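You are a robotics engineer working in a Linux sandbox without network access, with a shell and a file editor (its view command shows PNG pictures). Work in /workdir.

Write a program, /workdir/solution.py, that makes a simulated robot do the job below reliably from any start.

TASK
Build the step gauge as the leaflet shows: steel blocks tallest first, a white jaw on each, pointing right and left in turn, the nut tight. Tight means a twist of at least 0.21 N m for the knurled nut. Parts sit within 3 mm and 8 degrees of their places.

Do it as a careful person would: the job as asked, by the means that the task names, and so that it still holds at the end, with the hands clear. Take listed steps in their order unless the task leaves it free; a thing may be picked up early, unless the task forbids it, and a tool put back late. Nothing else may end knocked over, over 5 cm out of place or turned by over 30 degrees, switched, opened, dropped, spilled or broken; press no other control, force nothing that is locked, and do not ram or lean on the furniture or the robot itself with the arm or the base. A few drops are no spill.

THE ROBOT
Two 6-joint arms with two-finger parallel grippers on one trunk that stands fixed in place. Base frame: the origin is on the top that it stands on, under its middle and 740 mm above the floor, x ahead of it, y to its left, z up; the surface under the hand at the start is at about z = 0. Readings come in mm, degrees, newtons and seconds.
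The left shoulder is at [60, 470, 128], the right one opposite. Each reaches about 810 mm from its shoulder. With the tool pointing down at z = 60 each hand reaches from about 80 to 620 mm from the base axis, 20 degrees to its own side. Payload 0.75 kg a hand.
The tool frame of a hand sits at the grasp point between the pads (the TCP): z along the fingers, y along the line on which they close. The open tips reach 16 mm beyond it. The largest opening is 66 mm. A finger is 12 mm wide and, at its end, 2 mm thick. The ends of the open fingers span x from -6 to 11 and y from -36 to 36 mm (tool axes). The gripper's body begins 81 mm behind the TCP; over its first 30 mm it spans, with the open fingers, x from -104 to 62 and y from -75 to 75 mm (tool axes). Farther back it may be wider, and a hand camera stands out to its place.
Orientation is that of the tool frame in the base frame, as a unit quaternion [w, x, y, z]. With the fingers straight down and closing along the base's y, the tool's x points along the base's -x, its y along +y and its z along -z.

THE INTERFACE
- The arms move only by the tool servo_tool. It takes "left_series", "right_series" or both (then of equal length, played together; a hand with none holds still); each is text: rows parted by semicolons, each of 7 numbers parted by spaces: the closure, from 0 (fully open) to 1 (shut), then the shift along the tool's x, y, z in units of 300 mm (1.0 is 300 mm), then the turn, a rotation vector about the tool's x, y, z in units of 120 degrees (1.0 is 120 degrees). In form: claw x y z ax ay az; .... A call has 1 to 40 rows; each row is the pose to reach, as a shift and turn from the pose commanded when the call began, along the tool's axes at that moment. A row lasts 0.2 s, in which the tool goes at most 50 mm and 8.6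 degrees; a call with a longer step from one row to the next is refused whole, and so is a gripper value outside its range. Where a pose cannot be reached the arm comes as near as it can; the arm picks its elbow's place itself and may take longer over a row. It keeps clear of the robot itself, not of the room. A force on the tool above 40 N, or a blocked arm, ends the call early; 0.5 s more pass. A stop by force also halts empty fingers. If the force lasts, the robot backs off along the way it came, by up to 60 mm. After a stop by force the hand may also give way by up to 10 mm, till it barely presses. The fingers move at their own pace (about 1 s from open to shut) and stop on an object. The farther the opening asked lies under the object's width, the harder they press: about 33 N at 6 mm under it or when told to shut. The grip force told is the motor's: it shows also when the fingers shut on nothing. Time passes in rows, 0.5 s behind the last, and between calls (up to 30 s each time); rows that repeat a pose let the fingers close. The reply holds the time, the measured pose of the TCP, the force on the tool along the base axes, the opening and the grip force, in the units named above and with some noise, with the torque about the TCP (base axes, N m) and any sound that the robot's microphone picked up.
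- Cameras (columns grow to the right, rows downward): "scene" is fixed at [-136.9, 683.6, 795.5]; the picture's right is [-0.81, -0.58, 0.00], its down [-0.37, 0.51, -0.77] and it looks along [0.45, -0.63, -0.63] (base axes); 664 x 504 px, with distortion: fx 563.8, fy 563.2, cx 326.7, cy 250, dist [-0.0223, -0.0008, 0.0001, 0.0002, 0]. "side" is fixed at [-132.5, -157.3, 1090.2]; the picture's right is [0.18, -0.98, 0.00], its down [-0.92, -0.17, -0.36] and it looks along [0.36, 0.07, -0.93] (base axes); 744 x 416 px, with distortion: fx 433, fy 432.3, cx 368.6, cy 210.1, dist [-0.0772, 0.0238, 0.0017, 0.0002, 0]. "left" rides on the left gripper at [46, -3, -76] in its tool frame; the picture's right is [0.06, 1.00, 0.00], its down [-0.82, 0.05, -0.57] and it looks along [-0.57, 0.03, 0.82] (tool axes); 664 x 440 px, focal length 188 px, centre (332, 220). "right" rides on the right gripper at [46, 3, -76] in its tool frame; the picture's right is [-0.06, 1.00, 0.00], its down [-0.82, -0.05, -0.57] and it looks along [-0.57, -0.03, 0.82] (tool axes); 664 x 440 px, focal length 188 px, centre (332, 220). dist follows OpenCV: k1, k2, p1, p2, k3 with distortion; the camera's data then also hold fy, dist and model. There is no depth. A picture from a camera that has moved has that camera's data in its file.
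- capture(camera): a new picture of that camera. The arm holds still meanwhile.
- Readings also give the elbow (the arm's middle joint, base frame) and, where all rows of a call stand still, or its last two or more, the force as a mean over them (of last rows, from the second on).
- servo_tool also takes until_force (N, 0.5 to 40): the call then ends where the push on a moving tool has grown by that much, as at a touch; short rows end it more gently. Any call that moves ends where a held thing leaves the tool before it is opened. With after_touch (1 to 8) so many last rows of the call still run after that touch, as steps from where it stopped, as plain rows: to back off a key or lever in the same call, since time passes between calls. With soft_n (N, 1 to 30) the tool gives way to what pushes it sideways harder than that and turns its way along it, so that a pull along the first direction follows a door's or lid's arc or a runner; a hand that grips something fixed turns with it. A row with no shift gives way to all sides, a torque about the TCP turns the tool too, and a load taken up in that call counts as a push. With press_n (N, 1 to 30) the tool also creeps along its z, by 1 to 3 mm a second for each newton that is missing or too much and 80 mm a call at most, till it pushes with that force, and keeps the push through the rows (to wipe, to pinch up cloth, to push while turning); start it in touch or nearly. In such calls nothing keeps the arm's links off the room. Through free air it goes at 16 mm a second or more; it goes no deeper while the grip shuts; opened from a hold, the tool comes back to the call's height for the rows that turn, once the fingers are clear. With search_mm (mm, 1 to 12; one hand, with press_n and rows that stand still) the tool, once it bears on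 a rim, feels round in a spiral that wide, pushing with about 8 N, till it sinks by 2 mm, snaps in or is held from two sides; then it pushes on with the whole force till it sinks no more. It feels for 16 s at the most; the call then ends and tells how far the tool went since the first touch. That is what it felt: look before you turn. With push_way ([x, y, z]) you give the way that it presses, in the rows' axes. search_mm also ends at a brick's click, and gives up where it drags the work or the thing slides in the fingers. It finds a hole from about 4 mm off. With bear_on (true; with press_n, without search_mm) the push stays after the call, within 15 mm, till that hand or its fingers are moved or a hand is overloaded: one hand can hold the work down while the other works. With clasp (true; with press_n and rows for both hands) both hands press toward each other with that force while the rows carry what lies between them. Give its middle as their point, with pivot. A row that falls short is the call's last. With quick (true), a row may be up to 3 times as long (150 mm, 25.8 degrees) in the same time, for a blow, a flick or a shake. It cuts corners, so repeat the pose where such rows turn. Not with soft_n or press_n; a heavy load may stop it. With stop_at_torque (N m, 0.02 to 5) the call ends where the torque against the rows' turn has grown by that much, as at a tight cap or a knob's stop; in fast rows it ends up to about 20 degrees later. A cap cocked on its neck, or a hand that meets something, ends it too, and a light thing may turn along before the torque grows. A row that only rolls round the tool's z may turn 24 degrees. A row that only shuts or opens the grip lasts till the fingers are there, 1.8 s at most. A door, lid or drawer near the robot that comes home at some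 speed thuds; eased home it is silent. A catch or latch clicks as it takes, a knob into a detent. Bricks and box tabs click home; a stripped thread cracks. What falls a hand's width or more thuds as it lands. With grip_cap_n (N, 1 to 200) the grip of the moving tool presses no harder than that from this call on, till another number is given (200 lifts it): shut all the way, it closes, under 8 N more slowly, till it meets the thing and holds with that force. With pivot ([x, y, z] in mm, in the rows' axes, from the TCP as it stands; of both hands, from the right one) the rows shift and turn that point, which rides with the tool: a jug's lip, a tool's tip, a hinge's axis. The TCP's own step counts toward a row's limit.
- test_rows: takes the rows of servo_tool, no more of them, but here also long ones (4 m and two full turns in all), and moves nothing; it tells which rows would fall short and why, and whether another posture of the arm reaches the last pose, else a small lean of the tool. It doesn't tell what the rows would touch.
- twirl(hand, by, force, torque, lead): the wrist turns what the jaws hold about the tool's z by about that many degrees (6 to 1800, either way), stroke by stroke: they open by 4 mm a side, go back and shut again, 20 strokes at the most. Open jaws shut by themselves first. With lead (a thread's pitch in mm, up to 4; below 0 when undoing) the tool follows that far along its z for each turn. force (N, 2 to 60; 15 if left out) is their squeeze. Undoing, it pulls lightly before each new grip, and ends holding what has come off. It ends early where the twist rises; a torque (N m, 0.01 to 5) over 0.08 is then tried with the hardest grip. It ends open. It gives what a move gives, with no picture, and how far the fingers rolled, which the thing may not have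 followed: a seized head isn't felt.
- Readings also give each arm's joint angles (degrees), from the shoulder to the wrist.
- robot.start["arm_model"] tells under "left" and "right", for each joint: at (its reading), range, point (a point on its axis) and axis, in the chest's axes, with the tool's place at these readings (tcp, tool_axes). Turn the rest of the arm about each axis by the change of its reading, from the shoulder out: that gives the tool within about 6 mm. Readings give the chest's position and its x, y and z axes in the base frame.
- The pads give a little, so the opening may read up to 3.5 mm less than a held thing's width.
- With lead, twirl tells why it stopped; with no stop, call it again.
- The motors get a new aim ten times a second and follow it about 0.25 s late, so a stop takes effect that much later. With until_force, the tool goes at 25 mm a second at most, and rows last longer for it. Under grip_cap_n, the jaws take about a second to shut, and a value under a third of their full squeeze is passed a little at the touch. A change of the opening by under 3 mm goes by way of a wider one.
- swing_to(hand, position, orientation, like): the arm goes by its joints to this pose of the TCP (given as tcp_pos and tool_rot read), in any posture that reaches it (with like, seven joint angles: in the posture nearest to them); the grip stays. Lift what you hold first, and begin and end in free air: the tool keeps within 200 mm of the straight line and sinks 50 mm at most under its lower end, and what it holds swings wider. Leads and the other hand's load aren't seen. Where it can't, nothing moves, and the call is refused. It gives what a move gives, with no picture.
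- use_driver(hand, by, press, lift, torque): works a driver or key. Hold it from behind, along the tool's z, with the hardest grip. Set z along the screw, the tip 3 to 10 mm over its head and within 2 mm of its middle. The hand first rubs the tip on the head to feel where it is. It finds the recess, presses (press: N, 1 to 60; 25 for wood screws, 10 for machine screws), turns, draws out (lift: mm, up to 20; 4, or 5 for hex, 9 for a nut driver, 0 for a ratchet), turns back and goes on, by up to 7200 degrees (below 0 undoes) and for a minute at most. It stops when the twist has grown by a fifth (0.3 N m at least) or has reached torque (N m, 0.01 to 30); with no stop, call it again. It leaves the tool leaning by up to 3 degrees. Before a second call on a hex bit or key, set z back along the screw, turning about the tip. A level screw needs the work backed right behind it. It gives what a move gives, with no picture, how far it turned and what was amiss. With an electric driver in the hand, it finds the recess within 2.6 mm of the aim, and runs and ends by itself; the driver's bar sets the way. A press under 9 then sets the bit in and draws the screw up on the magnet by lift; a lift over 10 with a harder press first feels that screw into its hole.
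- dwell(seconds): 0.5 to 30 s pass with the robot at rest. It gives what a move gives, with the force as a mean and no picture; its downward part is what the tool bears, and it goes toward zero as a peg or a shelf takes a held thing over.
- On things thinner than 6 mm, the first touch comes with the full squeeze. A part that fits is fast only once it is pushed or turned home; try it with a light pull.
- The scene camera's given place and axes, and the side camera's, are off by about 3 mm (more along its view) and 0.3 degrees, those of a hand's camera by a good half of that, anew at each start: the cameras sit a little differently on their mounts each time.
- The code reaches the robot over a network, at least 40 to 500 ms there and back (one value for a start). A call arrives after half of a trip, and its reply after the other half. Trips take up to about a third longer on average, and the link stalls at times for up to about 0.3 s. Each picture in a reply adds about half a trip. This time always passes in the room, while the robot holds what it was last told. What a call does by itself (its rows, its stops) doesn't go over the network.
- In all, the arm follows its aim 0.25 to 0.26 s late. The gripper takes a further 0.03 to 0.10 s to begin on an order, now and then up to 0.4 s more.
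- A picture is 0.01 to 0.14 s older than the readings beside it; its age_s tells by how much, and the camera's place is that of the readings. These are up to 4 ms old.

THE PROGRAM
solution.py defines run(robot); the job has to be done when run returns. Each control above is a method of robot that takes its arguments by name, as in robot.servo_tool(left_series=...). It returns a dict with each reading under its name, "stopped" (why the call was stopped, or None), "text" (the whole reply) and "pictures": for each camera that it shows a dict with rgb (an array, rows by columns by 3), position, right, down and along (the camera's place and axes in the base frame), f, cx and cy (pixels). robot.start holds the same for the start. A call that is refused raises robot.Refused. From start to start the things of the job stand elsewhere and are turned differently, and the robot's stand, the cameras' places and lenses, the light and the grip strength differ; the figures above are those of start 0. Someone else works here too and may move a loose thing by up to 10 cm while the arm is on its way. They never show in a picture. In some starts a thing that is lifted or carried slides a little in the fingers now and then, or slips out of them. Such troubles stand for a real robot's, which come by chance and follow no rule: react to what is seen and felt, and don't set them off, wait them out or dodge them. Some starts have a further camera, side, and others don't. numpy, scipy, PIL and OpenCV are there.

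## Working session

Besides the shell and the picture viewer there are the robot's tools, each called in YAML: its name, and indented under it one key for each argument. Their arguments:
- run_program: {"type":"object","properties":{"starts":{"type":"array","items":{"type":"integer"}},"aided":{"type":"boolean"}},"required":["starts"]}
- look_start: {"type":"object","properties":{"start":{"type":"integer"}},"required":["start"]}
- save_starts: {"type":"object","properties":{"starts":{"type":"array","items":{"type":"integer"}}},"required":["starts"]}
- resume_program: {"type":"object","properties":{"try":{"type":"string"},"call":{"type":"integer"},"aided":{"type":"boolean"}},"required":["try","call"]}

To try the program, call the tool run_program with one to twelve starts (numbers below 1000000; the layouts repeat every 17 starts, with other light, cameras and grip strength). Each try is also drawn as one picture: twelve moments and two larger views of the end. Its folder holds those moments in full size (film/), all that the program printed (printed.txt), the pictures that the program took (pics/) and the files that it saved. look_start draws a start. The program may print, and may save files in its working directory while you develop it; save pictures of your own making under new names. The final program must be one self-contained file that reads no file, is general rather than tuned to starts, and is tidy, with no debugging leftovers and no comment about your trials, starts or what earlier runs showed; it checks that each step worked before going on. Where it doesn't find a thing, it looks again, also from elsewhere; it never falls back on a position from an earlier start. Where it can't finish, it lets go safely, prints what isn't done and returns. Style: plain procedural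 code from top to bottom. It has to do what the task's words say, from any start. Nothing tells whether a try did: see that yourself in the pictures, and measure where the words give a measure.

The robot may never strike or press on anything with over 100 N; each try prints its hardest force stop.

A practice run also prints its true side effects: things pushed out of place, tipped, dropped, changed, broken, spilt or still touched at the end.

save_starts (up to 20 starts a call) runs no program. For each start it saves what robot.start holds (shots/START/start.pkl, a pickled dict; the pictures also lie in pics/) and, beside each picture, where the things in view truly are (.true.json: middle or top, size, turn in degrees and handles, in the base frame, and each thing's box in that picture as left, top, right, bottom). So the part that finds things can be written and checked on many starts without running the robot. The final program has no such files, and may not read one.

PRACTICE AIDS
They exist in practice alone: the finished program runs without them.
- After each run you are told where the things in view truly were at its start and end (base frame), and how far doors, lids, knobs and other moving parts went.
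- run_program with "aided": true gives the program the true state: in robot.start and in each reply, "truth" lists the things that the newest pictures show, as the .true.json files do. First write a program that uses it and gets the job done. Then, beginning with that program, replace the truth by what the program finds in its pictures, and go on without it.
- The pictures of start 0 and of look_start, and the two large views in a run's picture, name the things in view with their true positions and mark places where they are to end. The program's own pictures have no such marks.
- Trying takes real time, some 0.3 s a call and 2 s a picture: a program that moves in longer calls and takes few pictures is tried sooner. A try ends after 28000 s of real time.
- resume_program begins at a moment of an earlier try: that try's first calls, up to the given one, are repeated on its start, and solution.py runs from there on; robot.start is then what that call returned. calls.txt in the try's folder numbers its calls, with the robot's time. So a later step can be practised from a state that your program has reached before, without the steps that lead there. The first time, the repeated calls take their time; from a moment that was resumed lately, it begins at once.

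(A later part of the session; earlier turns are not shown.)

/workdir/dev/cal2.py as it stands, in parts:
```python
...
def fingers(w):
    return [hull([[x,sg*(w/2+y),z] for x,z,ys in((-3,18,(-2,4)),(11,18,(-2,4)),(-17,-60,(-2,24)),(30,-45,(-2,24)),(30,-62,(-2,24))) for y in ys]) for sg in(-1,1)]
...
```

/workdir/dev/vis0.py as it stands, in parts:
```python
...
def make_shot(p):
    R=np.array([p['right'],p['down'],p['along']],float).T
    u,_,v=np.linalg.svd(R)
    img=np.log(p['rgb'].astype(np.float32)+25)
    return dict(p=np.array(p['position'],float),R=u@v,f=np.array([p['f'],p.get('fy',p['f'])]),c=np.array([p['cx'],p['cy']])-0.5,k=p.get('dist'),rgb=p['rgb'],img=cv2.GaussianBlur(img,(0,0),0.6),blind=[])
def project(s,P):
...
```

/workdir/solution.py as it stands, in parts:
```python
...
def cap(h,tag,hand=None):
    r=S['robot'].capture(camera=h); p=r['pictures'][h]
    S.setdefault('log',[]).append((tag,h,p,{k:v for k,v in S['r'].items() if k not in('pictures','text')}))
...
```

```bash
mkdir -p /workdir/src; cd /workdir; cat > src/p1_geom.py <<'E'
"""Build the step gauge: four blocks and four jaws on the rod in turn, then the nut.

Lengths are in mm and angles in degrees; a pose is a 4 x 4 matrix in the base frame.
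Things are located by fitting their known edges to the pictures.
"""
import itertools
from types import SimpleNamespace as Record

import cv2
import numpy as np
from scipy.optimize import least_squares, linear_sum_assignment
from scipy.spatial import ConvexHull


class Trouble(Exception):
    """A step did not work."""


# ---------------------------------------------------------------- poses

def frame(place=(0, 0, 0), turn=(0, 0, 0)):
    pose = np.eye(4)
    pose[:3, :3] = cv2.Rodrigues(np.radians(np.array(turn, float)))[0]
    pose[:3, 3] = place
    return pose


def shift(x, y, z):
    return frame((x, y, z))


def about_x(angle):
    return frame(turn=(angle, 0, 0))


def about_y(angle):
    return frame(turn=(0, angle, 0))


def about_z(angle):
    return frame(turn=(0, 0, angle))


def inverse(pose):
    back = np.eye(4)
    back[:3, :3] = pose[:3, :3].T
    back[:3, 3] = -pose[:3, 3] @ pose[:3, :3]
    return back


def carry(pose, points):
    return np.asarray(points) @ pose[:3, :3].T + pose[:3, 3]


def turn_of(pose):
    return np.degrees(cv2.Rodrigues(pose[:3, :3])[0].ravel())


def heading(vector):
    return np.degrees(np.arctan2(vector[1], vector[0]))


def lean_of(pose):
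    """Angle between the pose's z axis and straight up."""
    return np.degrees(np.arccos(np.clip(pose[2, 2], -1, 1)))


def turned(pose, turn, pivot):
    return frame(pivot, turn) @ frame(-np.asarray(pivot, float)) @ pose


def between(first, last, share):
    step = inverse(first) @ last
    return first @ frame(step[:3, 3] * share, turn_of(step) * share)


def norm(vectors):
    return np.linalg.norm(vectors, axis=-1)


def grid(*axes):
    return np.array(list(itertools.product(*axes)), float)


# ---------------------------------------------------------------- shapes
# A shape has short edge pieces (middle and half span), upright cylinders whose
# outline depends on the view, convex solids that hide edges, and boxes to keep clear of.

def line(start, end, pieces):
    start, end = np.array(start, float), np.array(end, float)
    middles = start + np.outer((np.arange(pieces) + 0.5) / pieces, end - start)
    return np.hstack([middles, np.tile((end - start) / pieces / 2, (pieces, 1))])


def ring(radius, z, pieces):
    angle = np.arange(pieces) * 2 * np.pi / pieces
    cos, sin, half = np.cos(angle), np.sin(angle), 2 * radius / pieces
    return np.stack([radius * cos, radius * sin, z + 0 * cos, -half * sin, half * cos, 0 * cos], 1)


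def box_edges(low, high, pieces):
    corner = grid(*zip(low, high))
    return np.vstack([line(corner[i], corner[i | bit], count)
                      for bit, count in zip((4, 2, 1), pieces) for i in range(8) if not i & bit])


def solid(points):
    planes = ConvexHull(np.array(points, float)).equations
    return planes[np.unique(planes.round(3), axis=0, return_index=True)[1]]


def box_solid(low, high):
    return solid(grid(*zip(low, high)))


def round_solid(radius, low, high):
    return solid(np.vstack([ring(radius, low, 16), ring(radius, high, 16)])[:, :3])


def placed(planes, pose):
    return planes @ inverse(pose)


def make_shape(name, edges, solids, boxes, posts=()):
    low, high = np.min([b[0] for b in boxes], 0), np.max([b[1] for b in boxes], 0)
    return Record(name=name, edges=np.vstack(edges), solids=solids, boxes=boxes, posts=posts,
                  low=low, high=high, middle=(low + high) / 2, height=high[2])


def drilled_box(name, low, high, pieces, mouth):
    edges = [box_edges(low, high, pieces), ring(mouth, 0, 10), ring(mouth, high[2], 10)]
    return make_shape(name, edges, [box_solid(low, high)], [(low, high)])


PLATE_TOP, REST_TOP, ROD_TOP = 20, 144.3, 156


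def base_shape():
    """The rod stands on the origin, the backrest behind it at +y; right is +x."""
    plate = (-60, -37.5, 0), (60, 37.5, PLATE_TOP)
    side = [(12.6, PLATE_TOP), (22.5, PLATE_TOP), (22.5, REST_TOP), (15.3, REST_TOP), (12.6, 137)]
    edges = [box_edges(*plate, (14, 9, 2)), ring(2.2, ROD_TOP, 8), ring(3, 143.5, 8)]
    for x in (-11, 11):
        for k, pieces in enumerate((2, 14, 2, 1, 14)):
            edges.append(line((x, *side[k]), (x, *side[(k + 1) % 5]), pieces))
    edges += [line((-11, *side[k]), (11, *side[k]), 5) for k in (2, 3)]
    solids = [box_solid(*plate), solid([(x, *p) for x in (-11, 11) for p in side]),
              round_solid(3, PLATE_TOP, ROD_TOP - 1)]
    boxes = [plate, ((-11, 12, 0), (11, 23, REST_TOP)), ((-5, -3, 0), (5, 12, ROD_TOP))]
    return make_shape("base", edges, solids, boxes, [(3, PLATE_TOP, 143, 14), (3, 143, 155, 4)])


BASE = base_shape()
BLOCKS = [drilled_box(f"{h} mm block", (-12, -12, 0), (12, 12, h), (6, 6, h // 4), 5)
          for h in (30, 24, 18, 12)]
JAW = drilled_box("jaw", (-12, -12, 0), (56, 12, 10), (14, 6, 2), 5)
NUT = make_shape("nut", [ring(14, 18, 20), ring(14, 6, 20), ring(9, 0, 12), ring(3.5, 18, 8)],
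                 [round_solid(14, 6, 18), round_solid(9, 0, 6.5)],
                 [((-13, -13, 0), (13, 13, 18))], [(14, 6, 18, 3), (9, 0, 6, 2)])

E
cat > src/p2_arm.py <<'E'

# ---------------------------------------------------------------- arms
# The six joints: turn, shoulder, elbow, forearm roll, wrist bend, wrist roll.

UPPER_ARM, FOREARM, HAND, ELBOW_SKEW = 305.94, 300.0, 200.0, 11.31
JOINT_LOW = np.array([-150, -95, 27, -100, 12, -166])
JOINT_HIGH = np.array([150, 64, 156, 100, 121, 166])
FRICTION = np.array([0.17, 0.58, 0.28, 0.1, 0.15, 0.2])  # dead band of each joint
WIDEST = 66.0
DOWN = about_y(180)


def links(arm, joints):
    """Poses of the elbow, the wrist and the tool."""
    elbow = (frame(arm.shoulder, (0, 0, joints[0])) @ about_y(joints[1] + ELBOW_SKEW)
             @ frame((0, 0, UPPER_ARM), (0, joints[2] - ELBOW_SKEW, 0)))
    wrist = elbow @ frame((0, 0, FOREARM), (0, 0, joints[3])) @ about_y(joints[4])
    return elbow, wrist, wrist @ frame((0, 0, HAND), (0, 0, joints[5]))


def tool_at(arm, joints):
    return links(arm, joints)[2]


def joints_for(arm, pose):
    wrist = pose[:3, 3] - HAND * pose[:3, 2] - arm.shoulder
    span = norm(wrist)
    slope = np.degrees(np.arctan2(np.hypot(wrist[0], wrist[1]), wrist[2]))
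    upper, fore = (slope + sign * np.degrees(np.arccos(min(1, (a * a + span * span - b * b) / (2 * a * span))))
                   for sign, a, b in ((-1, UPPER_ARM, FOREARM), (1, FOREARM, UPPER_ARM)))
    rest = (about_y(-fore) @ about_z(-heading(wrist)) @ pose)[:3, :3]
    return np.array([heading(wrist), upper - ELBOW_SKEW, fore - upper + ELBOW_SKEW, heading(rest[:, 2]),
                     lean_of(rest), heading((-rest[2, 0], rest[2, 1]))])


def joint_room(joints):
    return min((joints - JOINT_LOW).min(), (JOINT_HIGH - joints).min())


def make_arm(robot, name):
    start = robot.start
    shoulder = np.add(start["chest position"], start["arm_model"][name]["point"][1]).round()
    arm = Record(robot=robot, name=name, shoulder=shoulder, offsets=np.zeros(6), opening=WIDEST,
                 camera=None, load=None, hold=None)
    note(arm, start)
    arm.goal = arm.read
    return arm


def note(arm, reply):
    """Take in the readings of a reply."""
    w, *axis = reply[arm.name + "_tool_rot"]
    angle = 2 * np.degrees(np.arctan2(norm(axis), w))
    arm.read_pose = frame(reply[arm.name + "_tcp_pos"], np.array(axis) * angle / max(norm(axis), 1e-9))
    arm.read = joints_for(arm, arm.read_pose)
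    arm.width = reply[arm.name + "_gripper_width"]
    arm.reply = reply


def joints_now(arm):
    return arm.read + arm.offsets


def tool_now(arm):
    return tool_at(arm, joints_now(arm))


def aim_for(arm, read):
    """The pose to command so that the arm, sagging at the shoulder, comes to these readings."""
    return tool_at(arm, read - [0, 0.4 + 1.3 * np.sin(np.radians(read[1] + ELBOW_SKEW)), 0.3, 0, 0, 0])


def send(arm, start, aims, **options):
    """Play the aims as rows; start is the pose commanded before."""
    for k in range(0, len(aims), 40):
        steps = [inverse(start) @ aim for aim in aims[k:k + 40]]
        rows = [[1 - arm.opening / WIDEST, *(s[:3, 3] / 300), *(turn_of(s) / 120)] for s in steps]
        text = ";".join(" ".join(f"{value:.5f}" for value in row) for row in rows)
        note(arm, arm.robot.servo_tool(**{arm.name + "_series": text}, **options))
        if arm.reply["stopped"]:
            arm.goal = arm.read
            return False
        start = aims[k:k + 40][-1]
    return True


def follow(arm, path, pace=30, free=True, **options):
    """Move through true joint angles, leading each joint by its dead band and easing off at the end.

    In free air the move counts from where the arm is, which removes its last error;
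    in touch it counts from the last goal, so that no push builds up unseen."""
    first = arm.read if free else arm.goal
    here, aims = first, []
    for there in path:
        there = there - arm.offsets
        step = inverse(tool_at(arm, here)) @ tool_at(arm, there)
        swing = there - here
        count = int(max(norm(step[:3, 3]) / pace, norm(turn_of(step)) / 6.5, np.abs(swing).max() / 6.5,
                        np.abs(swing[:3]).max() / 2.5)) + 1
        lead = FRICTION * np.clip(swing / 0.04, -1, 1)
        aims += [aim_for(arm, here + swing * (k + 1) / count + lead) for k in range(count)]
        here = there
    aims += [aims[-1], aims[-1], aim_for(arm, here)]
    rows, last = [], aim_for(arm, first)
    for aim in aims:
        step = inverse(last) @ aim
        count = int(max(norm(step[:3, 3]) / 48, norm(turn_of(step)) / 8.3)) + 1
        rows += [between(last, aim, (k + 1) / count) for k in range(count)]
        last = aim
    arm.goal = here
    return send(arm, aim_for(arm, first), rows, **options)


def straight(arm, goal, pace=30, free=True, **options):
    """Move the tool in a straight line."""
    start = tool_at(arm, (arm.read if free else arm.goal) + arm.offsets)
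    count = int(norm(goal[:3, 3] - start[:3, 3]) / 20) + 1
    path = [joints_for(arm, between(start, goal, (k + 1) / count)) for k in range(count)]
    if np.abs(np.diff([joints_now(arm)] + path, axis=0)).max() > 90:
        raise Trouble(f"the {arm.name} arm cannot move straight to where it is needed")
    return follow(arm, path, pace, free, **options)


def settle(arm, goal, within=0.6, tries=3):
    """Bring the tool onto a nearby pose in free air."""
    for _ in range(tries):
        miss = inverse(goal) @ tool_now(arm)
        if norm(miss[:3, 3]) < within and norm(turn_of(miss)) < within:
            break
        straight(arm, goal, pace=12)


def set_fingers(arm, opening, **options):
    arm.opening = opening
    send(arm, np.eye(4), [np.eye(4)] * 3, **options)

E
cat > src/p3_see.py <<'E'

# ---------------------------------------------------------------- pictures

FINGER = [solid([(x, side * y, z) for x, z, thick in ((-3, 17.5, 3.5), (11, 17.5, 3.5), (-17, -60, 24),
                                                      (29, -45, 24), (29, -64, 24))
                 for y in (-1, thick)]) for side in (-1, 1)]


def make_shot(picture):
    axes = np.array([picture["right"], picture["down"], picture["along"]], float).T
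    u, _, v = np.linalg.svd(axes)
    pose = frame(picture["position"])
    pose[:3, :3] = u @ v
    tone = cv2.GaussianBlur(np.sqrt(picture["rgb"].astype(np.float32) + 10) / 4.5, (0, 0), 0.6)
    return Record(pose=pose, focal=np.array([picture["f"], picture.get("fy", picture["f"])]),
                  centre=np.array([picture["cx"], picture["cy"]]) - 0.5, lens=picture.get("dist"),
                  rgb=picture["rgb"], tone=tone, blind=[], edge_maps=None)


def look(arm):
    """A picture from the hand, placed by the calibrated arm; the fingers are masked."""
    shot = make_shot(arm.robot.capture(camera=arm.name)["pictures"][arm.name])
    if arm.camera is None:
        arm.camera = inverse(arm.read_pose) @ shot.pose
        arm.told = arm.camera
    arm.read_pose = shot.pose @ inverse(arm.told)
    arm.read = joints_for(arm, arm.read_pose)
    shot.arm, shot.read, shot.width = arm, arm.read, arm.width
    place_shot(shot)
    return shot


def place_shot(shot):
    shot.tool = tool_at(shot.arm, shot.read + shot.arm.offsets)
    shot.pose = shot.tool @ shot.arm.camera
    shot.blind = [placed(finger, shot.tool @ shift(0, side * shot.width / 2, 0))
                  for finger, side in zip(FINGER, (-1, 1))]


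def project(shot, points):
    local = (points - shot.pose[:3, 3]) @ shot.pose[:3, :3]
    flat = local[..., :2] / np.maximum(local[..., 2:], 1.0)
    if shot.lens is not None:
        k1, k2, p1, p2, k3 = shot.lens
        x, y = flat[..., :1], flat[..., 1:]
        r2 = np.minimum(x * x + y * y, 2)
        flat = flat * (1 + k1 * r2 + k2 * r2 ** 2 + k3 * r2 ** 3) + np.concatenate(
            [2 * p1 * x * y + p2 * (r2 + 2 * x * x), p1 * (r2 + 2 * y * y) + 2 * p2 * x * y], -1)
    return flat * shot.focal + shot.centre


def hidden(points, eye, planes, shrink=0.0):
    """Which points have the convex solid between them and the eye."""
    a = points @ planes[:, :3].T + (planes[:, 3] + shrink)
    b = planes[:, :3] @ eye + planes[:, 3] + shrink
    share = a / (a - b + 1e-9)
    enter = np.where(a > 0, np.where(b > 0, 2, share), 0).max(1)
    leave = np.where((b > 0) & (a <= 0), share, 1).min(1)
    return enter < leave


def in_view(shot, points, others=()):
    pixels = project(shot, points)
    seen = ((pixels > 2) & (pixels < np.array(shot.tone.shape[1::-1]) - 3)).all(1)
    for planes in shot.blind + list(others):
        seen &= ~hidden(points, shot.pose[:3, 3], planes)
    return seen


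def solids_of(things):
    return [placed(planes, thing.pose) for thing in things for planes in thing.shape.solids]


def outline(shot, shape, pose, others=()):
    """Middles and half spans of the shape's edge pieces that this picture shows."""
    eye = carry(inverse(pose), shot.pose[:3, 3])
    edges = [shape.edges]
    for radius, low, high, pieces in shape.posts:
        spread = np.arccos(min(1, radius / np.hypot(eye[0], eye[1])))
        for angle in np.arctan2(eye[1], eye[0]) + np.array([spread, -spread]):
            x, y = radius * np.cos(angle), radius * np.sin(angle)
            edges.append(line((x, y, low), (x, y, high), pieces))
    edges = np.vstack(edges)
    for planes in shape.solids:
        edges = edges[~hidden(edges[:, :3], eye, planes, 0.3)]
    points = carry(pose, edges[:, :3])
    seen = in_view(shot, points, others)
    return points[seen], edges[seen, 3:] @ pose[:3, :3].T


def match_edges(shot, points, spans, nudge, reach):
    """For each edge piece: its normal, the distance to the picture's edge, and the trust in it."""
    pixels = project(shot, points)
    along = project(shot, points + spans) - pixels
    length = norm(along) + 1e-9
    normal = np.stack([-along[:, 1], along[:, 0]], 1) / length[:, None]
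    limit = max(2, np.ceil(2 * reach)) + 1
    steps = np.arange(-limit, limit + 0.1, 0.5)
    probes = ((pixels + nudge)[:, None, None] + steps[None, :, None, None] * normal[:, None, None]
              + np.array([-0.7, 0, 0.7])[None, None, :, None] * along[:, None, None])
    tones = cv2.remap(shot.tone, probes.reshape(len(points), -1, 2).astype(np.float32), None,
                      cv2.INTER_LINEAR, borderMode=cv2.BORDER_REPLICATE)
    tones = tones.reshape(len(points), len(steps), 3, 3).mean(2)
    slope = norm(tones[:, 2:] - tones[:, :-2])
    before, peak, after = slope[:, :-2], slope[:, 1:-1], slope[:, 2:]
    is_peak = (peak > before) & (peak >= after)
    places = steps[2:-2] + 0.25 * is_peak * (before - after) / np.minimum(before - 2 * peak + after, -1e-6)
    near = np.exp(-0.5 * (places / reach) ** 2) * is_peak
    best = (np.arange(len(points)), (near * (peak + 0.1) * peak ** 2 / (peak ** 2 + 0.01)).argmax(1))
    trust = near[best] * peak[best] ** 2 / (peak[best] ** 2 + 0.004)
    return pixels, normal, places[best], trust, np.minimum(1, length / 1.5)


def fit(shots, shape, guess, turn_slack, slack, start=None, axes=np.eye(4), others=(), pivot=None,
        reaches=(3, 2.5, 2, 1.5, 1, 1)):
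    """Fit a shape's edges to the pictures; gives the pose and the share of edges found.

    The slacks tell how far the pose may lie from the guess, about and along the given axes.
    With several pictures each may also be nudged by a pixel or two."""
    pose = guess if start is None else start
    pivot = shape.middle if pivot is None else pivot
    axes = axes[:3, :3]
    nudges = np.zeros((len(shots), 2))
    stiffness = 1 / np.concatenate([np.broadcast_to(turn_slack, 3), np.broadcast_to(slack, 3),
                                    np.full(nudges.size, 1.2 if len(shots) > 1 else 1e-3)]) ** 2
    score = 0.0
    for reach in reaches:
        middle, blocks = carry(pose, pivot), []
        for k, shot in enumerate(shots):
            points, spans = outline(shot, shape, pose, others)
            if len(points) < 4:
                continue
            pixels, normal, miss, trust, size = match_edges(shot, points, spans, nudges[k], reach)
            gain = ((project(shot, points + 0.1 * np.eye(3)[:, None]) - pixels) * normal).sum(2).T * 10
            rows = np.zeros((len(points), len(stiffness)))
            rows[:, :3] = np.radians(np.cross(points - middle, gain)) @ axes
            rows[:, 3:6] = gain @ axes
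            rows[:, 6 + 2 * k:8 + 2 * k] = normal
            blocks.append((rows, miss, trust, size))
        if not blocks:
            return guess, 0.0
        rows, miss, trust, size = (np.concatenate(part) for part in zip(*blocks))
        drift = np.concatenate([turn_of(pose @ inverse(guess)) @ axes,
                                (middle - carry(guess, pivot)) @ axes, nudges.ravel()])
        step = np.zeros(len(stiffness))
        for spread in (1.5, 0.7, 0.4):
            weighed = rows.T * (3 * trust * size / (1 + ((miss - rows @ step) / (spread * reach)) ** 2))
            step = np.linalg.solve(weighed @ rows + np.diag(stiffness), weighed @ miss - stiffness * drift)
        pose = frame(axes @ step[3:6]) @ turned(pose, axes @ step[:3], middle)
        nudges += step[6:].reshape(-1, 2)
        score = (trust * size).sum() / (size.sum() + 3)
    return pose, score


def edge_maps(shot):
    """Edge strength for eight directions, smeared a little."""
    if shot.edge_maps is None:
        dx, dy = (cv2.Sobel(shot.tone, cv2.CV_32F, *order, scale=0.125) for order in ((1, 0), (0, 1)))
        across = [norm(dx * np.float32(np.cos(a)) + dy * np.float32(np.sin(a))) for a in np.arange(8) * np.pi / 8]
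        clean = [np.maximum(across[k - 4] - across[k], 0) for k in range(8)]
        shot.edge_maps = np.array([cv2.GaussianBlur(e * e / (e * e + 0.01), (0, 0), 1.0) for e in clean])
    return shot.edge_maps


def scan(shots, shape, pose, moves, others=()):
    """The best of many small moves of a pose, by the edges that it then lies on."""
    total, count, middle = np.zeros(len(moves)), 3, carry(pose, shape.middle)
    for shot in shots:
        points, spans = outline(shot, shape, pose, others)
        maps, pixels = edge_maps(shot), project(shot, points)
        along = project(shot, points + spans) - pixels
        way = np.round(heading(along.T) / 22.5).astype(int) % 8
        at = np.round(pixels[:, None] + project(shot, middle + moves) - project(shot, middle)).astype(int)
        size = np.minimum(1, norm(along) / 1.5)
        total += size @ maps[way[:, None], at[..., 1].clip(0, maps.shape[1] - 1), at[..., 0].clip(0, maps.shape[2] - 1)]
        count += size.sum()
    return frame(moves[total.argmax()]) @ pose, total.max() / count


def table_moves(radius, step):
    steps = np.arange(-radius, radius + 0.1, step)
    return grid(steps, steps, [0])


def best_few(results, count):
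    return sorted(results, key=lambda result: -result[1])[:count]

E
cat > src/p4_plan.py <<'E'

# ---------------------------------------------------------------- keeping clear

def box_points(low, high, step=14):
    points = grid(*(np.linspace(a, b, int((b - a) / step) + 2) for a, b in zip(low, high)))
    return points[((points == low) | (points == high)).any(1)]


HAND_POINTS = np.vstack([box_points(*box) for box in (
    ((-15, -75, -112), (15, 75, -81)), ((-35, -45, -108), (-15, 45, -98)), ((-104, -26, -140), (-55, 26, -106)),
    ((15, -9, -90), (62, 9, -68)))] + [box_points((-38, -32, -235), (28, 32, -112), 20)])
FINGER_POINTS = np.array([(x, y, z) for z in (15.5, 12, 8, 2, -6, -16, -28, -40, -52, -66, -80)
                          for x in np.linspace(max(-25, 0.34 * (z - 20)), min(27, 0.28 * (48 - z)), 4)
                          for y in (0, min(21, 2 + 0.3 * (15.5 - z)))])
FOREARM_POINTS = box_points((-32, -38, 60), (32, 38, FOREARM + 25), 24)


def finger_points(opening):
    one = FINGER_POINTS + (0, opening / 2, 0)
    return np.vstack([one, one * (1, -1, 1)])


def distance(points, things):
    """Least distance of the points from the boxes of the things and from the table; below 0 inside."""
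    least = points[:, 2].min()
    for thing in things:
        if least < points[:, 2].min() - thing.top:
            continue
        local = carry(inverse(thing.pose), points)
        for low, high in thing.shape.boxes:
            out = np.maximum(low - local, local - high)
            least = min(least, (norm(np.maximum(out, 0)) + np.minimum(out.max(1), 0)).min())
    return least


def make_thing(shape, pose):
    top = carry(pose, grid(*zip(shape.low, shape.high)))[:, 2].max()
    return Record(shape=shape, pose=pose, top=top)


def body_room(arm, joints, things):
    """Free room round the gripper's body and the forearm."""
    elbow, _, tool = links(arm, joints)
    return distance(np.vstack([carry(tool, HAND_POINTS), carry(elbow, FOREARM_POINTS)]), things)


def free_room(arm, joints, things, opening, cargo=None):
    """Free room round the whole hand, with the points of what it carries."""
    points = finger_points(opening) if cargo is None else np.vstack([finger_points(opening), cargo])
    return min(body_room(arm, joints, things), distance(carry(tool_at(arm, joints), points), things))


def cargo_points(shape, hold):
    return carry(hold, box_points(shape.low, shape.high, 10))


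def lifted(arm, joints):
    """The joints themselves, then poses above them, drawn in toward the shoulder if need be."""
    pose = tool_at(arm, joints)
    inward = (arm.shoulder - pose[:3, 3]) * (1, 1, 0)
    inward /= norm(inward)
    poses = [frame(inward * pull + (0, 0, lift)) @ pose
             for lift, pull in ((30, 0), (30, 40), (70, 0), (70, 70), (130, 0), (130, -50), (130, 110),
                                (200, 0), (200, -70), (200, 80), (200, 180), (20, 120), (60, 200))]
    stops = [joints_for(arm, p) for p in poses if p[2, 3] < 340]
    return [joints] + [s for s in stops if joint_room(s) > 0 and abs(s[5] - joints[5]) < 90]


def travel(arm, goal, things):
    """Go to a pose by the shortest way that keeps clear of the things."""
    first, last = joints_now(arm), joints_for(arm, goal)
    cargo = None if arm.load is None else cargo_points(arm.load, arm.hold)
    opening = max(arm.opening, arm.width)
    known = {}

    def room(joints):
        return free_room(arm, joints, things, opening, cargo)

    def length(a, b):
        return np.abs(b - a) @ (9, 9, 6, 3, 3, 1.2)

    def leg(a, b):
        key = a.tobytes() + b.tobytes()
        if key not in known:
            known[key] = 0
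            for share in np.linspace(0, 1, int(length(a, b) / 22) + 3)[1:]:
                joints = a + share * (b - a)
                wanted = min(25, *(start + 0.08 * length(joints, end) - 3 for end, start in ends))
                known[key] = min(known[key], room(joints) - wanted)
                if known[key] < -12:
                    break
        return known[key]

    ends = [(first, room(first)), (last, room(last))]
    ways = [[first, a, b, last] for a in lifted(arm, first) for b in lifted(arm, last)]
    ways += [[first, a, arm.home, b, last] for _, a, b, _ in ways]
    ways.sort(key=lambda way: sum(map(length, way, way[1:])))
    best, best_lack = None, -12
    for way in ways:
        lack = 0
        for a, b in zip(way, way[1:]):
            if lack > best_lack and a is not b:
                lack = min(lack, leg(a, b))
        if lack > best_lack:
            best, best_lack = way, lack
        if lack == 0:
            break
    if best is None:
        raise Trouble(f"no clear way for the {arm.name} arm")
    for a, b in zip(best, best[1:]):
        if a is not b and not follow(arm, [b]):
            raise Trouble(f"the {arm.name} arm was stopped on its way")
    settle(arm, goal, within=3, tries=2)

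E
cat > dev/t_probe.py <<'E'
import pickle, time
def run(robot):
    arms=[make_arm(robot,n) for n in('left','right')]
    arm=arms[1]
    for a in arms:
        a.home=joints_for(a,shift(290,a.shoulder[1],290)@DOWN); follow(a,[a.home])
    def test(pose):
        q=joints_for(arm,pose); mid=joints_for(arm,shift(0,0,120)@pose); rows=[]
        for j in [arm.read+(mid-arm.read)*k/5 for k in range(1,6)]+[q]:
            s=inverse(arm.read_pose)@tool_at(arm,j); rows.append(' '.join('%.4f'%v for v in [0,*(s[:3,3]/300),*(turn_of(s)/120)]))
        try: return q.round(),robot.test_rows(right_series=';'.join(rows))['text'][:230]
        except robot.Refused as e: return str(e)
    for r,a,lean in((150,0,0),(150,90,0),(150,150,0),(175,0,0),(175,150,0),(200,150,0),(150,160,30),(150,90,30),(200,0,30),(240,0,30),(120,160,30)):
        print('own',r,a,lean,*test(frame(arm.shoulder*(1,1,0))@about_z(60)@shift(r,0,20)@about_z(a)@about_y(-lean)@DOWN))
    for x,y,a,z in((150,0,0,20),(100,0,0,20),(100,0,90,20),(130,0,170,20),(40,-100,0,20),(-20,-130,0,20),(-20,-130,90,20),(80,0,0,200),(50,0,0,200)):
        print('pole',x,y,a,z,*test(shift(x,y,z)@about_z(a)@DOWN))
    rng=np.random.default_rng(0)
    for arm,y in zip(arms,(60,-20)):
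        goal=shift(230,y,220)@about_z(-np.sign(y)*40)@about_y(-25)@DOWN
        follow(arm,[joints_for(arm,goal)]); print('long',(tool_now(arm)-goal)[:3,3].round(1),turn_of(inverse(goal)@tool_now(arm)).round(1))
        for k in range(10):
            d=rng.normal(size=3)*[1,1,1,3,3,3,1,1,10,10][k]; goal=frame(d)@tool_now(arm); q=joints_for(arm,goal); q0=arm.read
            straight(arm,goal,pace=12); print(d.round(1),(tool_now(arm)-goal)[:3,3].round(1),((arm.read-q)*np.sign(q-q0)).round(2))
        follow(arm,[arm.home])
E
cat src/p1_geom.py src/p2_arm.py src/p3_see.py src/p4_plan.py dev/t_probe.py > solution.py; python3 -c "import solution"
```

```text
(no output)
```

run_program:
  starts: [1]
  aided: true

```text
start 1: the program ran to its end; ended at 72 s after 46 calls; force stops 0; side effects: none; picture: runs/007_start1/film.png
truly, at the start (base frame, mm): step gauge base middle [192.0, 52.0, 78.0], turned -148.0 degrees; thirty millimetre block middle [410.0, 155.0, 27.0], turned -130.0 degrees; ceramic jaw middle [200.0, -163.0, 5.0], turned -15.0 degrees; twenty-four millimetre block middle [252.0, 280.0, 12.0], turned -98.0 degrees; ceramic jaw middle [291.0, -75.0, 5.0], turned -12.0 degrees; eighteen millimetre block middle [401.0, 231.0, 21.0], turned 116.0 degrees; ceramic jaw middle [379.0, -64.0, 5.0], turned 158.0 degrees; twelve millimetre block middle [253.0, 152.0, 6.0], turned 43.0 degrees; ceramic jaw middle [451.0, -138.0, 16.0], turned 116.0 degrees; knurled nut middle [433.0, -291.0, 9.0], turned -15.0 degrees; step gauge leaflet middle [605.0, 17.0, 133.0], turned -87.0 degrees; jaw board middle [356.0, -177.0, 8.0], turned -94.0 degrees; block board middle [367.0, 226.0, 6.0], turned -93.0 degrees
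truly, at the end (base frame, mm): step gauge base middle [192.0, 52.0, 78.0], turned -148.0 degrees; thirty millimetre block middle [410.0, 155.0, 27.0], turned -130.0 degrees; ceramic jaw middle [200.0, -163.0, 5.0], turned -15.0 degrees; twenty-four millimetre block middle [252.0, 280.0, 12.0], turned -98.0 degrees; ceramic jaw middle [291.0, -75.0, 5.0], turned -12.0 degrees; eighteen millimetre block middle [401.0, 231.0, 21.0], turned 116.0 degrees; ceramic jaw middle [379.0, -64.0, 5.0], turned 158.0 degrees; twelve millimetre block middle [253.0, 152.0, 6.0], turned 43.0 degrees; ceramic jaw middle [451.0, -138.0, 16.0], turned 116.0 degrees; knurled nut middle [433.0, -291.0, 9.0], turned -15.0 degrees; block board middle [367.0, 226.0, 6.0], turned -93.0 degrees; jaw board middle [356.0, -177.0, 8.0], turned -94.0 degrees
bot's body; short by 5.0 mm and 0.0 degrees; no clear posture reaches the last pose from here; it does with the tool turned by [-11.0, 11.0, 0.0] degrees about th
pole 130 0 170 20 [ 82.  31.  85.   0.  64. -88.] every row is in reach
pole 40 -100 0 20 [ 93.  14. 113.  -0.  52.  93.] right hand would fall short: row 6 (row 6: the arm would meet the robot's body; short by 4.0 mm and 0.0 degrees; no clear posture reaches the last pose from here; it does with the tool turned by [0.0, 15.0, 0.0] degrees about the 
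pole -20 -130 0 20 [103.  11. 118.  -0.  51. 103.] every row is in reach
pole -20 -130 90 20 [103.  11. 118.  -0.  51.  13.] right hand would fall short: row 6 (row 6: the arm would meet the robot's body; short by 104.0 mm and 0.0 degrees; no clear posture reaches the last pose from here; it does with the tool turned by [0.0, -15.0, 0.0] degrees about t
pole 80 0 0 200 [88. 23. 64. -0. 93. 88.] every row is in reach
pole 50 0 0 200 [91. 23. 64. -0. 93. 91.] every row is in reach
long [-1.3  0.5 -1.9] [-0.2  0.6 -0. ]
[ 0.1 -0.1  0.6] [ 0.1  0.1 -0.3] [ 0.02 -0.01 -0.08 -0.   -0.07 -0.  ]
[ 0.1 -0.5  0.4] [0.6 0.5 1.2] [ 0.02 -0.11  0.04 -0.27  0.11 -0.02]
[ 1.3  0.9 -0.7] [ 1.1 -0.4 -1.1] [ 0.13 -0.06  0.17 -0.02  0.42  0.05]
[-3.8 -1.9  0.1] [-0.   1.6  0.5] [-0.12 -0.16 -0.04 -0.2   0.3  -0.23]
[-7.  -0.7 -3.7] [-0.3 -2.4  1.5] [ 0.16 -0.21 -0.48  0.08  0.01  0.04]
[-2.2 -1.6 -0.9] [-0.6  0.5  0.6] [ 0.05 -0.19 -0.13 -0.03  0.01  0.14]
[ 0.4  1.  -0.1] [ 1.5 -0.  -1.2] [ 0.2  -0.15  0.02  0.01  0.13  0.27]
[ 1.4 -0.7  0.4] [-0.5  1.9 -0.5] [-0.04 -0.2  -0.28 -0.1   0.19 -0.28]
[ 9.   0.9 -7.4] [-0.8 -0.7  0.4] [-0.1  -0.08  0.06  0.04  0.22  0.1 ]
[-9.2 -4.6  2.2] [-1.1  1.5 -1.6] [ 0.12 -0.16 -0.46  0.08 -0.04  0.04]
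long [-1.6  0.3 -3.7] [ 0.3  0.1 -0.2]
[-1.  -0.2 -0.2] [1.3 0.1 0.5] [-0.13 -0.16 -0.32  0.01 -0.25 -0.04]
[0.5 0.2 0.4] [ 0.8 -1.2 -0.2] [ 0.19 -0.05 -0.03  0.19  0.19  0.15]
[-0.7 -0.1  0.8] [-0.3  0.   0.3] [ 0.12 -0.01  0.05  0.2   0.11  0.15]
[ 4.5 -3.8  4.5] [ 0.6  0.9 -1.9] [ 0.11 -0.35  0.17  0.19  0.01  0.24]
[4.  2.3 0.8] [-0.2 -0.1  3.2] [-0.04 -0.51 -0.26 -0.09 -0.45 -0.2 ]
[-0.9  4.4  5.9] [-1.5 -1.  -0.7] [ 0.04 -0.12 -0.19  0.28  0.17  0.4 ]
[1.8 1.3 0.4] [1.4 0.6 1.1] [ 0.09  0.07  0.25 -0.13 -0.03 -0.17]
[-1.2 -0.   0.7] [-0.8 -0.1 -0.2] [ 0.16 -0.04  0.05  0.17  0.2   0.01]
[-12.9   4.    4.3] [-0.7  0.3 -1.2] [ 0.14  0.09 -0.09  0.12 -0.04  0.19]
[  7.  -11.8  -6.6] [ 0.7 -0.3  0. ] [0.17 0.11 0.17 0.16 0.25 0.01]
```

```bash
cd /workdir; cat $(ls -d runs/* | tail -1)/printed.txt | head -22
```

```text
own 150 0 0 [ 60. -24. 158.  -0.  47.   0.] every row is in reach
own 150 90 0 [ 60. -24. 158.   0.  47. -90.] right hand would fall short: row 6 (row 6: the arm would meet the robot's body; short by 71.0 mm and 0.0 degrees; no clear posture reaches the last pose from here; it does with the tool turned by [-29.0, -8.0, 0.0] degrees about t
own 150 150 0 [  60.  -24.  158.    0.   47. -150.] right hand would fall short: row 5, 6 (row 5: joint 6 at its end (1 is at the shoulder); short by 6.0 mm and 34.0 degrees; no clear posture reaches the last pose from here; it does with the tool turned by [-14.0, 4.0, 0.0] degrees
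own 175 0 0 [ 60. -18. 153.  -0.  45.   0.] every row is in reach
own 175 150 0 [  60.  -18.  153.    0.   45. -150.] right hand would fall short: row 5, 6 (row 5: joint 6 at its end (1 is at the shoulder); short by 7.0 mm and 34.0 degrees; another posture of the arm reaches the last pose)
own 200 150 0 [  60.  -13.  149.    0.   45. -150.] right hand would fall short: row 5, 6 (row 5: joint 6 at its end (1 is at the shoulder); short by 7.0 mm and 34.0 degrees; another posture of the arm reaches the last pose)
own 150 160 30 [  52.   -0.  142.    6.   68. -172.] right hand would fall short: row 5, 6 (row 5: joint 6 at its end (1 is at the shoulder); short by 4.0 mm and 19.0 degrees; another posture of the arm reaches the last pose)
own 150 90 30 [  26.  -11.  154.   29.   58. -144.] right hand would fall short: row 6 (row 6: the arm would meet the robot's body; short by 74.0 mm and 0.0 degrees; no clear posture reaches the last pose from here; it does with the tool turned by [-23.0, 13.0, 15.0] degrees about 
own 200 0 30 [ 60. -30. 169.   0.  12.  -0.] right hand would fall short: row 6 (row 6: the arm would meet the robot's body; short by 25.0 mm and 0.0 degrees; no clear posture reaches the last pose from here; it does with the tool turned by [-6.0, -11.0, -8.0] degrees about 
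own 240 0 30 [ 60. -19. 162.   0.   8.   0.] every row is in reach
own 120 160 30 [  51.   -5.  147.    6.   67. -173.] right hand would fall short: row 5, 6 (row 5: joint 6 at its end (1 is at the shoulder); short by 4.0 mm and 18.0 degrees; no clear posture reaches the last pose from here; it does with the tool turned by [-28.0, 5.0, 10.0] degree
pole 150 0 0 20 [79. 32. 84. -0. 64. 79.] every row is in reach
pole 100 0 0 20 [85. 31. 86. -0. 63. 85.] every row is in reach
pole 100 0 90 20 [85. 31. 86.  0. 63. -5.] right hand would fall short: row 6 (row 6: the arm would meet the robot's body; short by 5.0 mm and 0.0 degrees; no clear posture reaches the last pose from here; it does with the tool turned by [-11.0, 11.0, 0.0] degrees about th
pole 130 0 170 20 [ 82.  31.  85.   0.  64. -88.] every row is in reach
pole 40 -100 0 20 [ 93.  14. 113.  -0.  52.  93.] right hand would fall short: row 6 (row 6: the arm would meet the robot's body; short by 4.0 mm and 0.0 degrees; no clear posture reaches the last pose from here; it does with the tool turned by [0.0, 15.0, 0.0] degrees about the 
pole -20 -130 0 20 [103.  11. 118.  -0.  51. 103.] every row is in reach
pole -20 -130 90 20 [103.  11. 118.  -0.  51.  13.] right hand would fall short: row 6 (row 6: the arm would meet the robot's body; short by 104.0 mm and 0.0 degrees; no clear posture reaches the last pose from here; it does with the tool turned by [0.0, -15.0, 0.0] degrees about t
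pole 80 0 0 200 [88. 23. 64. -0. 93. 88.] every row is in reach
pole 50 0 0 200 [91. 23. 64. -0. 93. 91.] every row is in reach
long [-1.3  0.5 -1.9] [-0.2  0.6 -0. ]
[ 0.1 -0.1  0.6] [ 0.1  0.1 -0.3] [ 0.02 -0.01 -0.08 -0.   -0.07 -0.  ]
```

```bash
cd /workdir; python3 - <<'E'
import re
s=open('src/p2_arm.py').read()
s=s.replace('''FRICTION = np.array([0.17, 0.58, 0.28, 0.1, 0.15, 0.2])  # dead band of each joint
''','''FRICTION = np.array([0.12, 0.62, 0.33, 0.08, 0.1, 0.15])  # first guess of each joint's dead band
''')
s=s.replace("camera=None, load=None, hold=None)","friction=FRICTION, camera=None, load=None, hold=None)")
s=s.replace('''    for k in range(0, len(aims), 40):
        steps = [inverse(start) @ aim for aim in aims[k:k + 40]]
        rows''','''    while aims:
        steps = (inverse(start) @ aim for aim in aims[:40])
        steps = list(itertools.takewhile(lambda step: norm(turn_of(step)) < 165, steps))
        rows''')
s=s.replace("        start = aims[k:k + 40][-1]\n","        start, aims = aims[len(steps) - 1], aims[len(steps):]\n")
s=s.replace("lead = FRICTION * np.clip(swing / 0.04, -1, 1)","lead = arm.friction * np.clip(swing / 0.06, -1, 1)")
s=s.replace('''    return send(arm, aim_for(arm, first), rows, **options)
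''','''    done = send(arm, aim_for(arm, first), rows, **options)
    if done and free and np.abs(here - first).max() < 12:
        short = np.clip((here - arm.read) * np.sign(swing), -0.3, 0.3) * (np.abs(swing) > 0.15)
        arm.friction = np.clip(arm.friction + 0.2 * short, 0.2 * FRICTION, 1.6 * FRICTION)
    return done
''')
open('src/p2_arm.py','w').write(s)
E
cat > src/p5_cal.py <<'E'

# ---------------------------------------------------------------- calibration

FINGER_OUTLINE = [((9.1, 15.1), (-1.2, 15.3), 3), ((-1.2, 15.3), (-13.1, -55.3), 14),
                  ((4.7, -6.5), (-5.1, -57.3), 10), ((4.7, -6.5), (15.8, -47.6), 6), ((9.1, 15.1), (27.4, -42.8), 10)]
OPEN_FINGERS = make_shape("fingers", [line((a[0], y, a[1]), (b[0], y, b[1]), pieces) for y in (-33, 33)
                                      for a, b, pieces in FINGER_OUTLINE], [], [((-1, -33, -30), (9, 33, 15))])


def camera_by_fingers(arm, shots):
    """Where the camera sits on the hand, from how it sees the open fingers."""
    views = [Record(**{**vars(shot), "pose": arm.told, "blind": []}) for shot in shots]
    lens = arm.told[:3, 3]
    fits = [fit([view], OPEN_FINGERS, np.eye(4), 0.2, 3, start=frame(move), pivot=lens, reaches=(5, 4, 3, 2, 1.5, 1, 1))
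            for view in views for move in grid((-1.5, 1.5), (-1.5, 1.5), (-2, 2))]
    good = [pose for pose, score in fits if score > 0.9 * best_few(fits, 1)[0][1]]
    return inverse(frame(np.median([p[:3, 3] for p in good], 0), np.median([turn_of(p) for p in good], 0))) @ arm.told


def sight_base(shot, guess, others=(), radius=40):
    """The base as a hand's picture shows it, when the hand's pose is known only roughly."""
    leans = (-5, -2.5, 0, 2.5, 5) if radius > 20 else (-1.5, 0, 1.5)
    moves = table_moves(radius, 2.5)
    found = [scan([shot], BASE, turned(guess, turn, guess[:3, 3]), moves, others)
             for turn in grid(leans, leans, (-6, -2, 2, 6) if radius > 20 else (-2, 0, 2))]
    return best_few([fit([shot], BASE, pose, 6, 15, others=others, reaches=(4, 3, 3, 2, 2, 1.5, 1, 1))
                     for pose, _ in best_few(found, 8)], 1)[0]


def adjust(arms, sightings, anchor, anchor_slack):
    """Find the joints' offsets, the cameras' shifts and the base's pose that agree with all sightings."""
    def unpack(values):
        return [(values[3 + 9 * k:9 + 9 * k], frame(values[9 + 9 * k:12 + 9 * k]) @ arm.mount)
                for k, arm in enumerate(arms)]

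    def base_pose(values):
        return shift(*values[:2], 0) @ anchor @ about_z(values[2])

    def misses(values):
        models = dict(zip((arm.name for arm in arms), unpack(values)))
        result = [values / np.concatenate([anchor_slack] + [(3, 0.7, 0.7, 4, 3, 3, 0.6, 0.5, 0.8)] * len(arms))]
        for shot, seen in sightings:
            offsets, camera = models[shot.arm.name]
            miss = inverse(base_pose(values)) @ tool_at(shot.arm, shot.read + offsets) @ camera @ seen
            result += [turn_of(miss) / 0.3, (carry(miss, BASE.middle) - BASE.middle) / 1.2]
        return np.concatenate(result)

    rough = least_squares(misses, np.zeros(3 + 9 * len(arms)), loss="soft_l1").x
    values = least_squares(misses, rough, loss="cauchy", f_scale=2).x
    for arm, (offsets, camera) in zip(arms, unpack(values)):
        arm.offsets, arm.camera = offsets, camera
    for shot, _ in sightings:
        place_shot(shot)
    return base_pose(values), norm(misses(values)[len(values):].reshape(-1, 6))

E
cat > dev/load.py <<'E'
import sys,glob,pickle,time
for f in sorted(glob.glob('/workdir/src/p*.py')): exec(compile(open(f).read(),f,'exec'))
np.set_printoptions(precision=2,suppress=True,linewidth=170)
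def draw(shot,shape,pose,im,sc=1,o=(0,0),col=(0,255,255),others=()):
    W,T=outline(shot,shape,pose,others); T=T*.5; o=np.array(o)
    for a,b in zip(project(shot,W-T),project(shot,W+T)):
        cv2.line(im,tuple((((a-o+.5)*sc-.5)*8).astype(int)),tuple((((b-o+.5)*sc-.5)*8).astype(int)),col,1,cv2.LINE_AA,3)
def crop(shot,point,half,size,items=(),text=''):
    c=project(shot,np.array(point,float)).round().astype(int); o=c-half; sc=size/(2*half)
    P=cv2.copyMakeBorder(shot.rgb[:,:,::-1],600,600,600,600,cv2.BORDER_CONSTANT); o=o.clip(-590,500)
    im=cv2.resize(P[o[1]+600:o[1]+600+2*half,o[0]+600:o[0]+600+2*half],(size,size),interpolation=cv2.INTER_CUBIC)
    for k,(shape,pose) in enumerate(items): draw(shot,shape,pose,im,sc,o,[(0,255,255),(255,0,255),(255,255,0)][k%3])
    im=im[::-1,::-1].copy(); cv2.putText(im,text,(2,12),0,.42,(0,0,255),1); return im
def sheet(ims,cols,out='/workdir/dev/v.png'):
    H=max(i.shape[0] for i in ims);W=max(i.shape[1] for i in ims); g=np.zeros(((len(ims)+cols-1)//cols*H,cols*W,3),np.uint8)
    for k,i in enumerate(ims): g[k//cols*H:k//cols*H+i.shape[0],k%cols*W:k%cols*W+i.shape[1]]=i
    cv2.imwrite(out,g)
E
cat > dev/cal4.py <<'E'
exec(open('/workdir/dev/load.py').read())
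for n in map(int,sys.argv[1:]):
    b,out=pickle.load(open(f'runs/006_start{n}/cal.pkl','rb')); st=pickle.load(open(f'shots/{n}/start.pkl','rb'))
    rb=Record(start=st); arms={h:make_arm(rb,h) for h in('left','right')}
    B=shift(*b['centre'][:2],0)@about_z(b['yaw']); shots=[]
    for h,q,dq,rs,pic in out:
        note(arms[h],rs[1]); rb.capture=lambda camera:dict(pictures={h:pic}); shots.append(look(arms[h]))
    t=time.time()
    for a in arms.values():
        a.mount=a.camera=camera_by_fingers(a,[s for s in shots if s.arm is a][:3])
        print(a.name,'told',a.told[:3,3],'fingers',a.mount[:3,3],camera_by_fingers(a,[s for s in shots if s.arm is a][5:8])[:3,3],turn_of(a.mount@inverse(a.told)))
    print(time.time()-t); t=time.time()
    for s in shots: place_shot(s)
    F=[sight_base(s,B) for s in shots]; print(np.array([f[1] for f in F]),time.time()-t)
    S=[(s,inverse(s.pose)@f[0]) for s,f in zip(shots,F)]
    P,e=adjust(list(arms.values()),S,B,(50,50,20)); print('free',(P-B)[:2,3],turn_of(P@inverse(B))[2],e.round(1))
    for a in arms.values(): print(a.offsets,a.camera[:3,3]-a.mount[:3,3])
    P,e=adjust(list(arms.values()),S[:3]+S[12:15],B,(50,50,20)); print('free3',(P-B)[:2,3],turn_of(P@inverse(B))[2],e.round(1))
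    for a in arms.values(): print(a.offsets,a.camera[:3,3]-a.mount[:3,3])
E
export OMP_NUM_THREADS=1; (python3 dev/cal4.py 0 1 > /tmp/a.txt &  python3 dev/cal4.py 2 6 > /tmp/b.txt; wait); cat /tmp/a.txt /tmp/b.txt
```

```text
left told [ 46.33  -4.08 -77.01] fingers [ 47.04  -1.14 -76.13] [ 47.03  -1.16 -76.12] [ 0.03 -0.   -0.18]
right told [ 45.98   2.96 -75.07] fingers [ 45.43   1.55 -76.77] [ 45.39   1.63 -76.8 ] [-0.13 -0.07  0.12]
0.964771032333374
[0.84 0.86 0.86 0.83 0.77 0.78 0.73 0.79 0.82 0.87 0.83 0.85 0.81 0.72 0.76 0.76 0.82 0.73 0.67 0.79 0.77 0.72 0.78 0.77] 25.699669361114502
free [-1.89 -2.42] 0.12668080358844053 [0.6 2.6 2.2 0.9 1.  1.5 2.6 1.  2.  0.7 1.7 1.7 2.8 2.3 8.5 5.9 4.7 2.1 4.3 9.2 2.9 4.6 2.7 3. ]
[ 0.91 -0.3   0.28 -2.91  0.04  0.07] [-0.12 -1.14 -0.57]
[-1.21 -0.4   0.25  1.05  2.32 -2.53] [ 0.79 -0.43 -1.37]
free3 [-2.06 -3.08] -0.2813293194520963 [1.  2.4 0.8 2.9 2.9 8.4]
[ 1.2  -0.49  0.45 -3.39  0.04  0.86] [-0.16 -0.12 -0.33]
[-1.02 -0.73  0.04  0.62  2.8  -1.61] [ 0.02 -0.18 -0.28]
left told [ 46.85  -1.98 -76.57] fingers [ 47.78  -1.34 -77.28] [ 47.79  -1.4  -77.29] [ 0.18  0.16 -0.18]
right told [ 46.87   3.18 -75.7 ] fingers [ 45.95   3.   -78.92] [ 45.92   2.96 -78.9 ] [-0.31 -0.14  0.04]
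0.8069546222686768
[0.77 0.79 0.72 0.86 0.71 0.79 0.73 0.84 0.73 0.71 0.8  0.8  0.77 0.75 0.83 0.8  0.85 0.88 0.82 0.87 0.75 0.88 0.84 0.83] 27.555454969406128
free [-2.32  0.36] -0.15852079304772643 [ 1.8  1.6  1.5  1.4  3.6 14.6  1.   0.5  1.7  6.6 12.1  2.1  1.5  1.1  1.2  1.9  1.7  2.   0.9  4.   1.9  2.6  1.6  2.1]
[-0.97  0.27 -0.22  3.04  0.33  1.56] [ 0.05  0.96 -0.56]
[ 0.12 -0.05 -0.09 -1.88  1.76 -1.62] [ 0.57 -0.14 -0.41]
free3 [-3.12  0.2 ] -0.1245373797377221 [1.7 1.6 1.  0.9 0.7 0.7]
[-1.04  0.28 -0.25  3.06  0.4   1.38] [-0.04  0.12 -0.18]
[ 0.35 -0.15  0.03 -2.07  1.78 -1.58] [ 0.02 -0.03 -0.06]
left told [ 46.4   -1.39 -76.27] fingers [ 47.67  -1.75 -78.76] [ 47.69  -1.77 -78.78] [ 0.19  0.11 -0.17]
right told [ 46.01   2.95 -74.98] fingers [ 45.79   3.1  -75.28] [ 45.84   3.06 -75.25] [-0.25 -0.11  0.1 ]
0.7764384746551514
[0.8  0.81 0.77 0.74 0.78 0.75 0.71 0.78 0.79 0.81 0.69 0.78 0.81 0.77 0.76 0.7  0.8  0.72 0.8  0.8  0.76 0.8  0.73 0.82] 26.969605207443237
free [-4.61 -0.56] -0.9449616128001711 [1.5 1.5 1.2 1.3 1.2 1.6 3.8 4.6 1.9 1.7 7.2 2.8 2.8 2.8 2.8 3.3 1.8 3.4 1.8 1.7 2.8 0.4 4.8 2.6]
[ 0.05 -0.67  0.59 -1.67 -0.21 -0.44] [ 0.11  1.77 -0.44]
[-1.72 -0.73  0.29  2.52  3.71  1.94] [-0.1  -0.44 -0.05]
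free3 [-3.88 -0.62] -0.753045554955501 [1.3 1.7 1.4 3.  1.5 1.5]
[ 0.26 -0.63  0.42 -1.57 -0.12 -0.38] [ 0.13  0.11 -0.03]
[-2.03 -0.5   0.31  3.    3.57  1.17] [-0.51 -0.02 -0.12]
left told [ 45.46  -2.11 -76.03] fingers [ 47.52  -2.43 -77.11] [ 47.56  -2.44 -77.07] [ 0.28  0.27 -0.14]
right told [ 46.61   2.51 -75.6 ] fingers [ 45.42   2.95 -73.22] [ 45.44   2.9  -73.3 ] [-0.29 -0.15  0.31]
0.9744608402252197
[0.76 0.77 0.83 0.81 0.7  0.74 0.8  0.77 0.81 0.76 0.82 0.67 0.84 0.86 0.82 0.85 0.83 0.77 0.82 0.83 0.71 0.8  0.77 0.82] 29.70306634902954
free [ 6.88 -0.51] 0.21019042579411337 [3.7 2.1 1.7 1.6 1.8 1.5 5.9 1.4 1.8 1.7 3.1 2.2 1.9 2.2 3.4 1.3 5.2 3.6 2.1 2.4 3.7 2.5 1.5 2.3]
[-0.95  0.55 -0.56  4.56 -0.65  1.54] [ 0.06  0.61 -0.49]
[ 0.61  0.15 -0.35 -1.7  -1.96  1.26] [ 1.1  -0.23 -0.72]
free3 [0.29 0.87] -0.1062220597061572 [5.5 0.7 0.6 0.9 2.  1.1]
[-1.75  0.3  -0.17  4.72 -0.36  1.1 ] [ 0.19 -0.02 -0.11]
[ 1.48  0.01 -0.29 -1.93 -1.7   1.95] [0.32 0.06 0.1 ]
```

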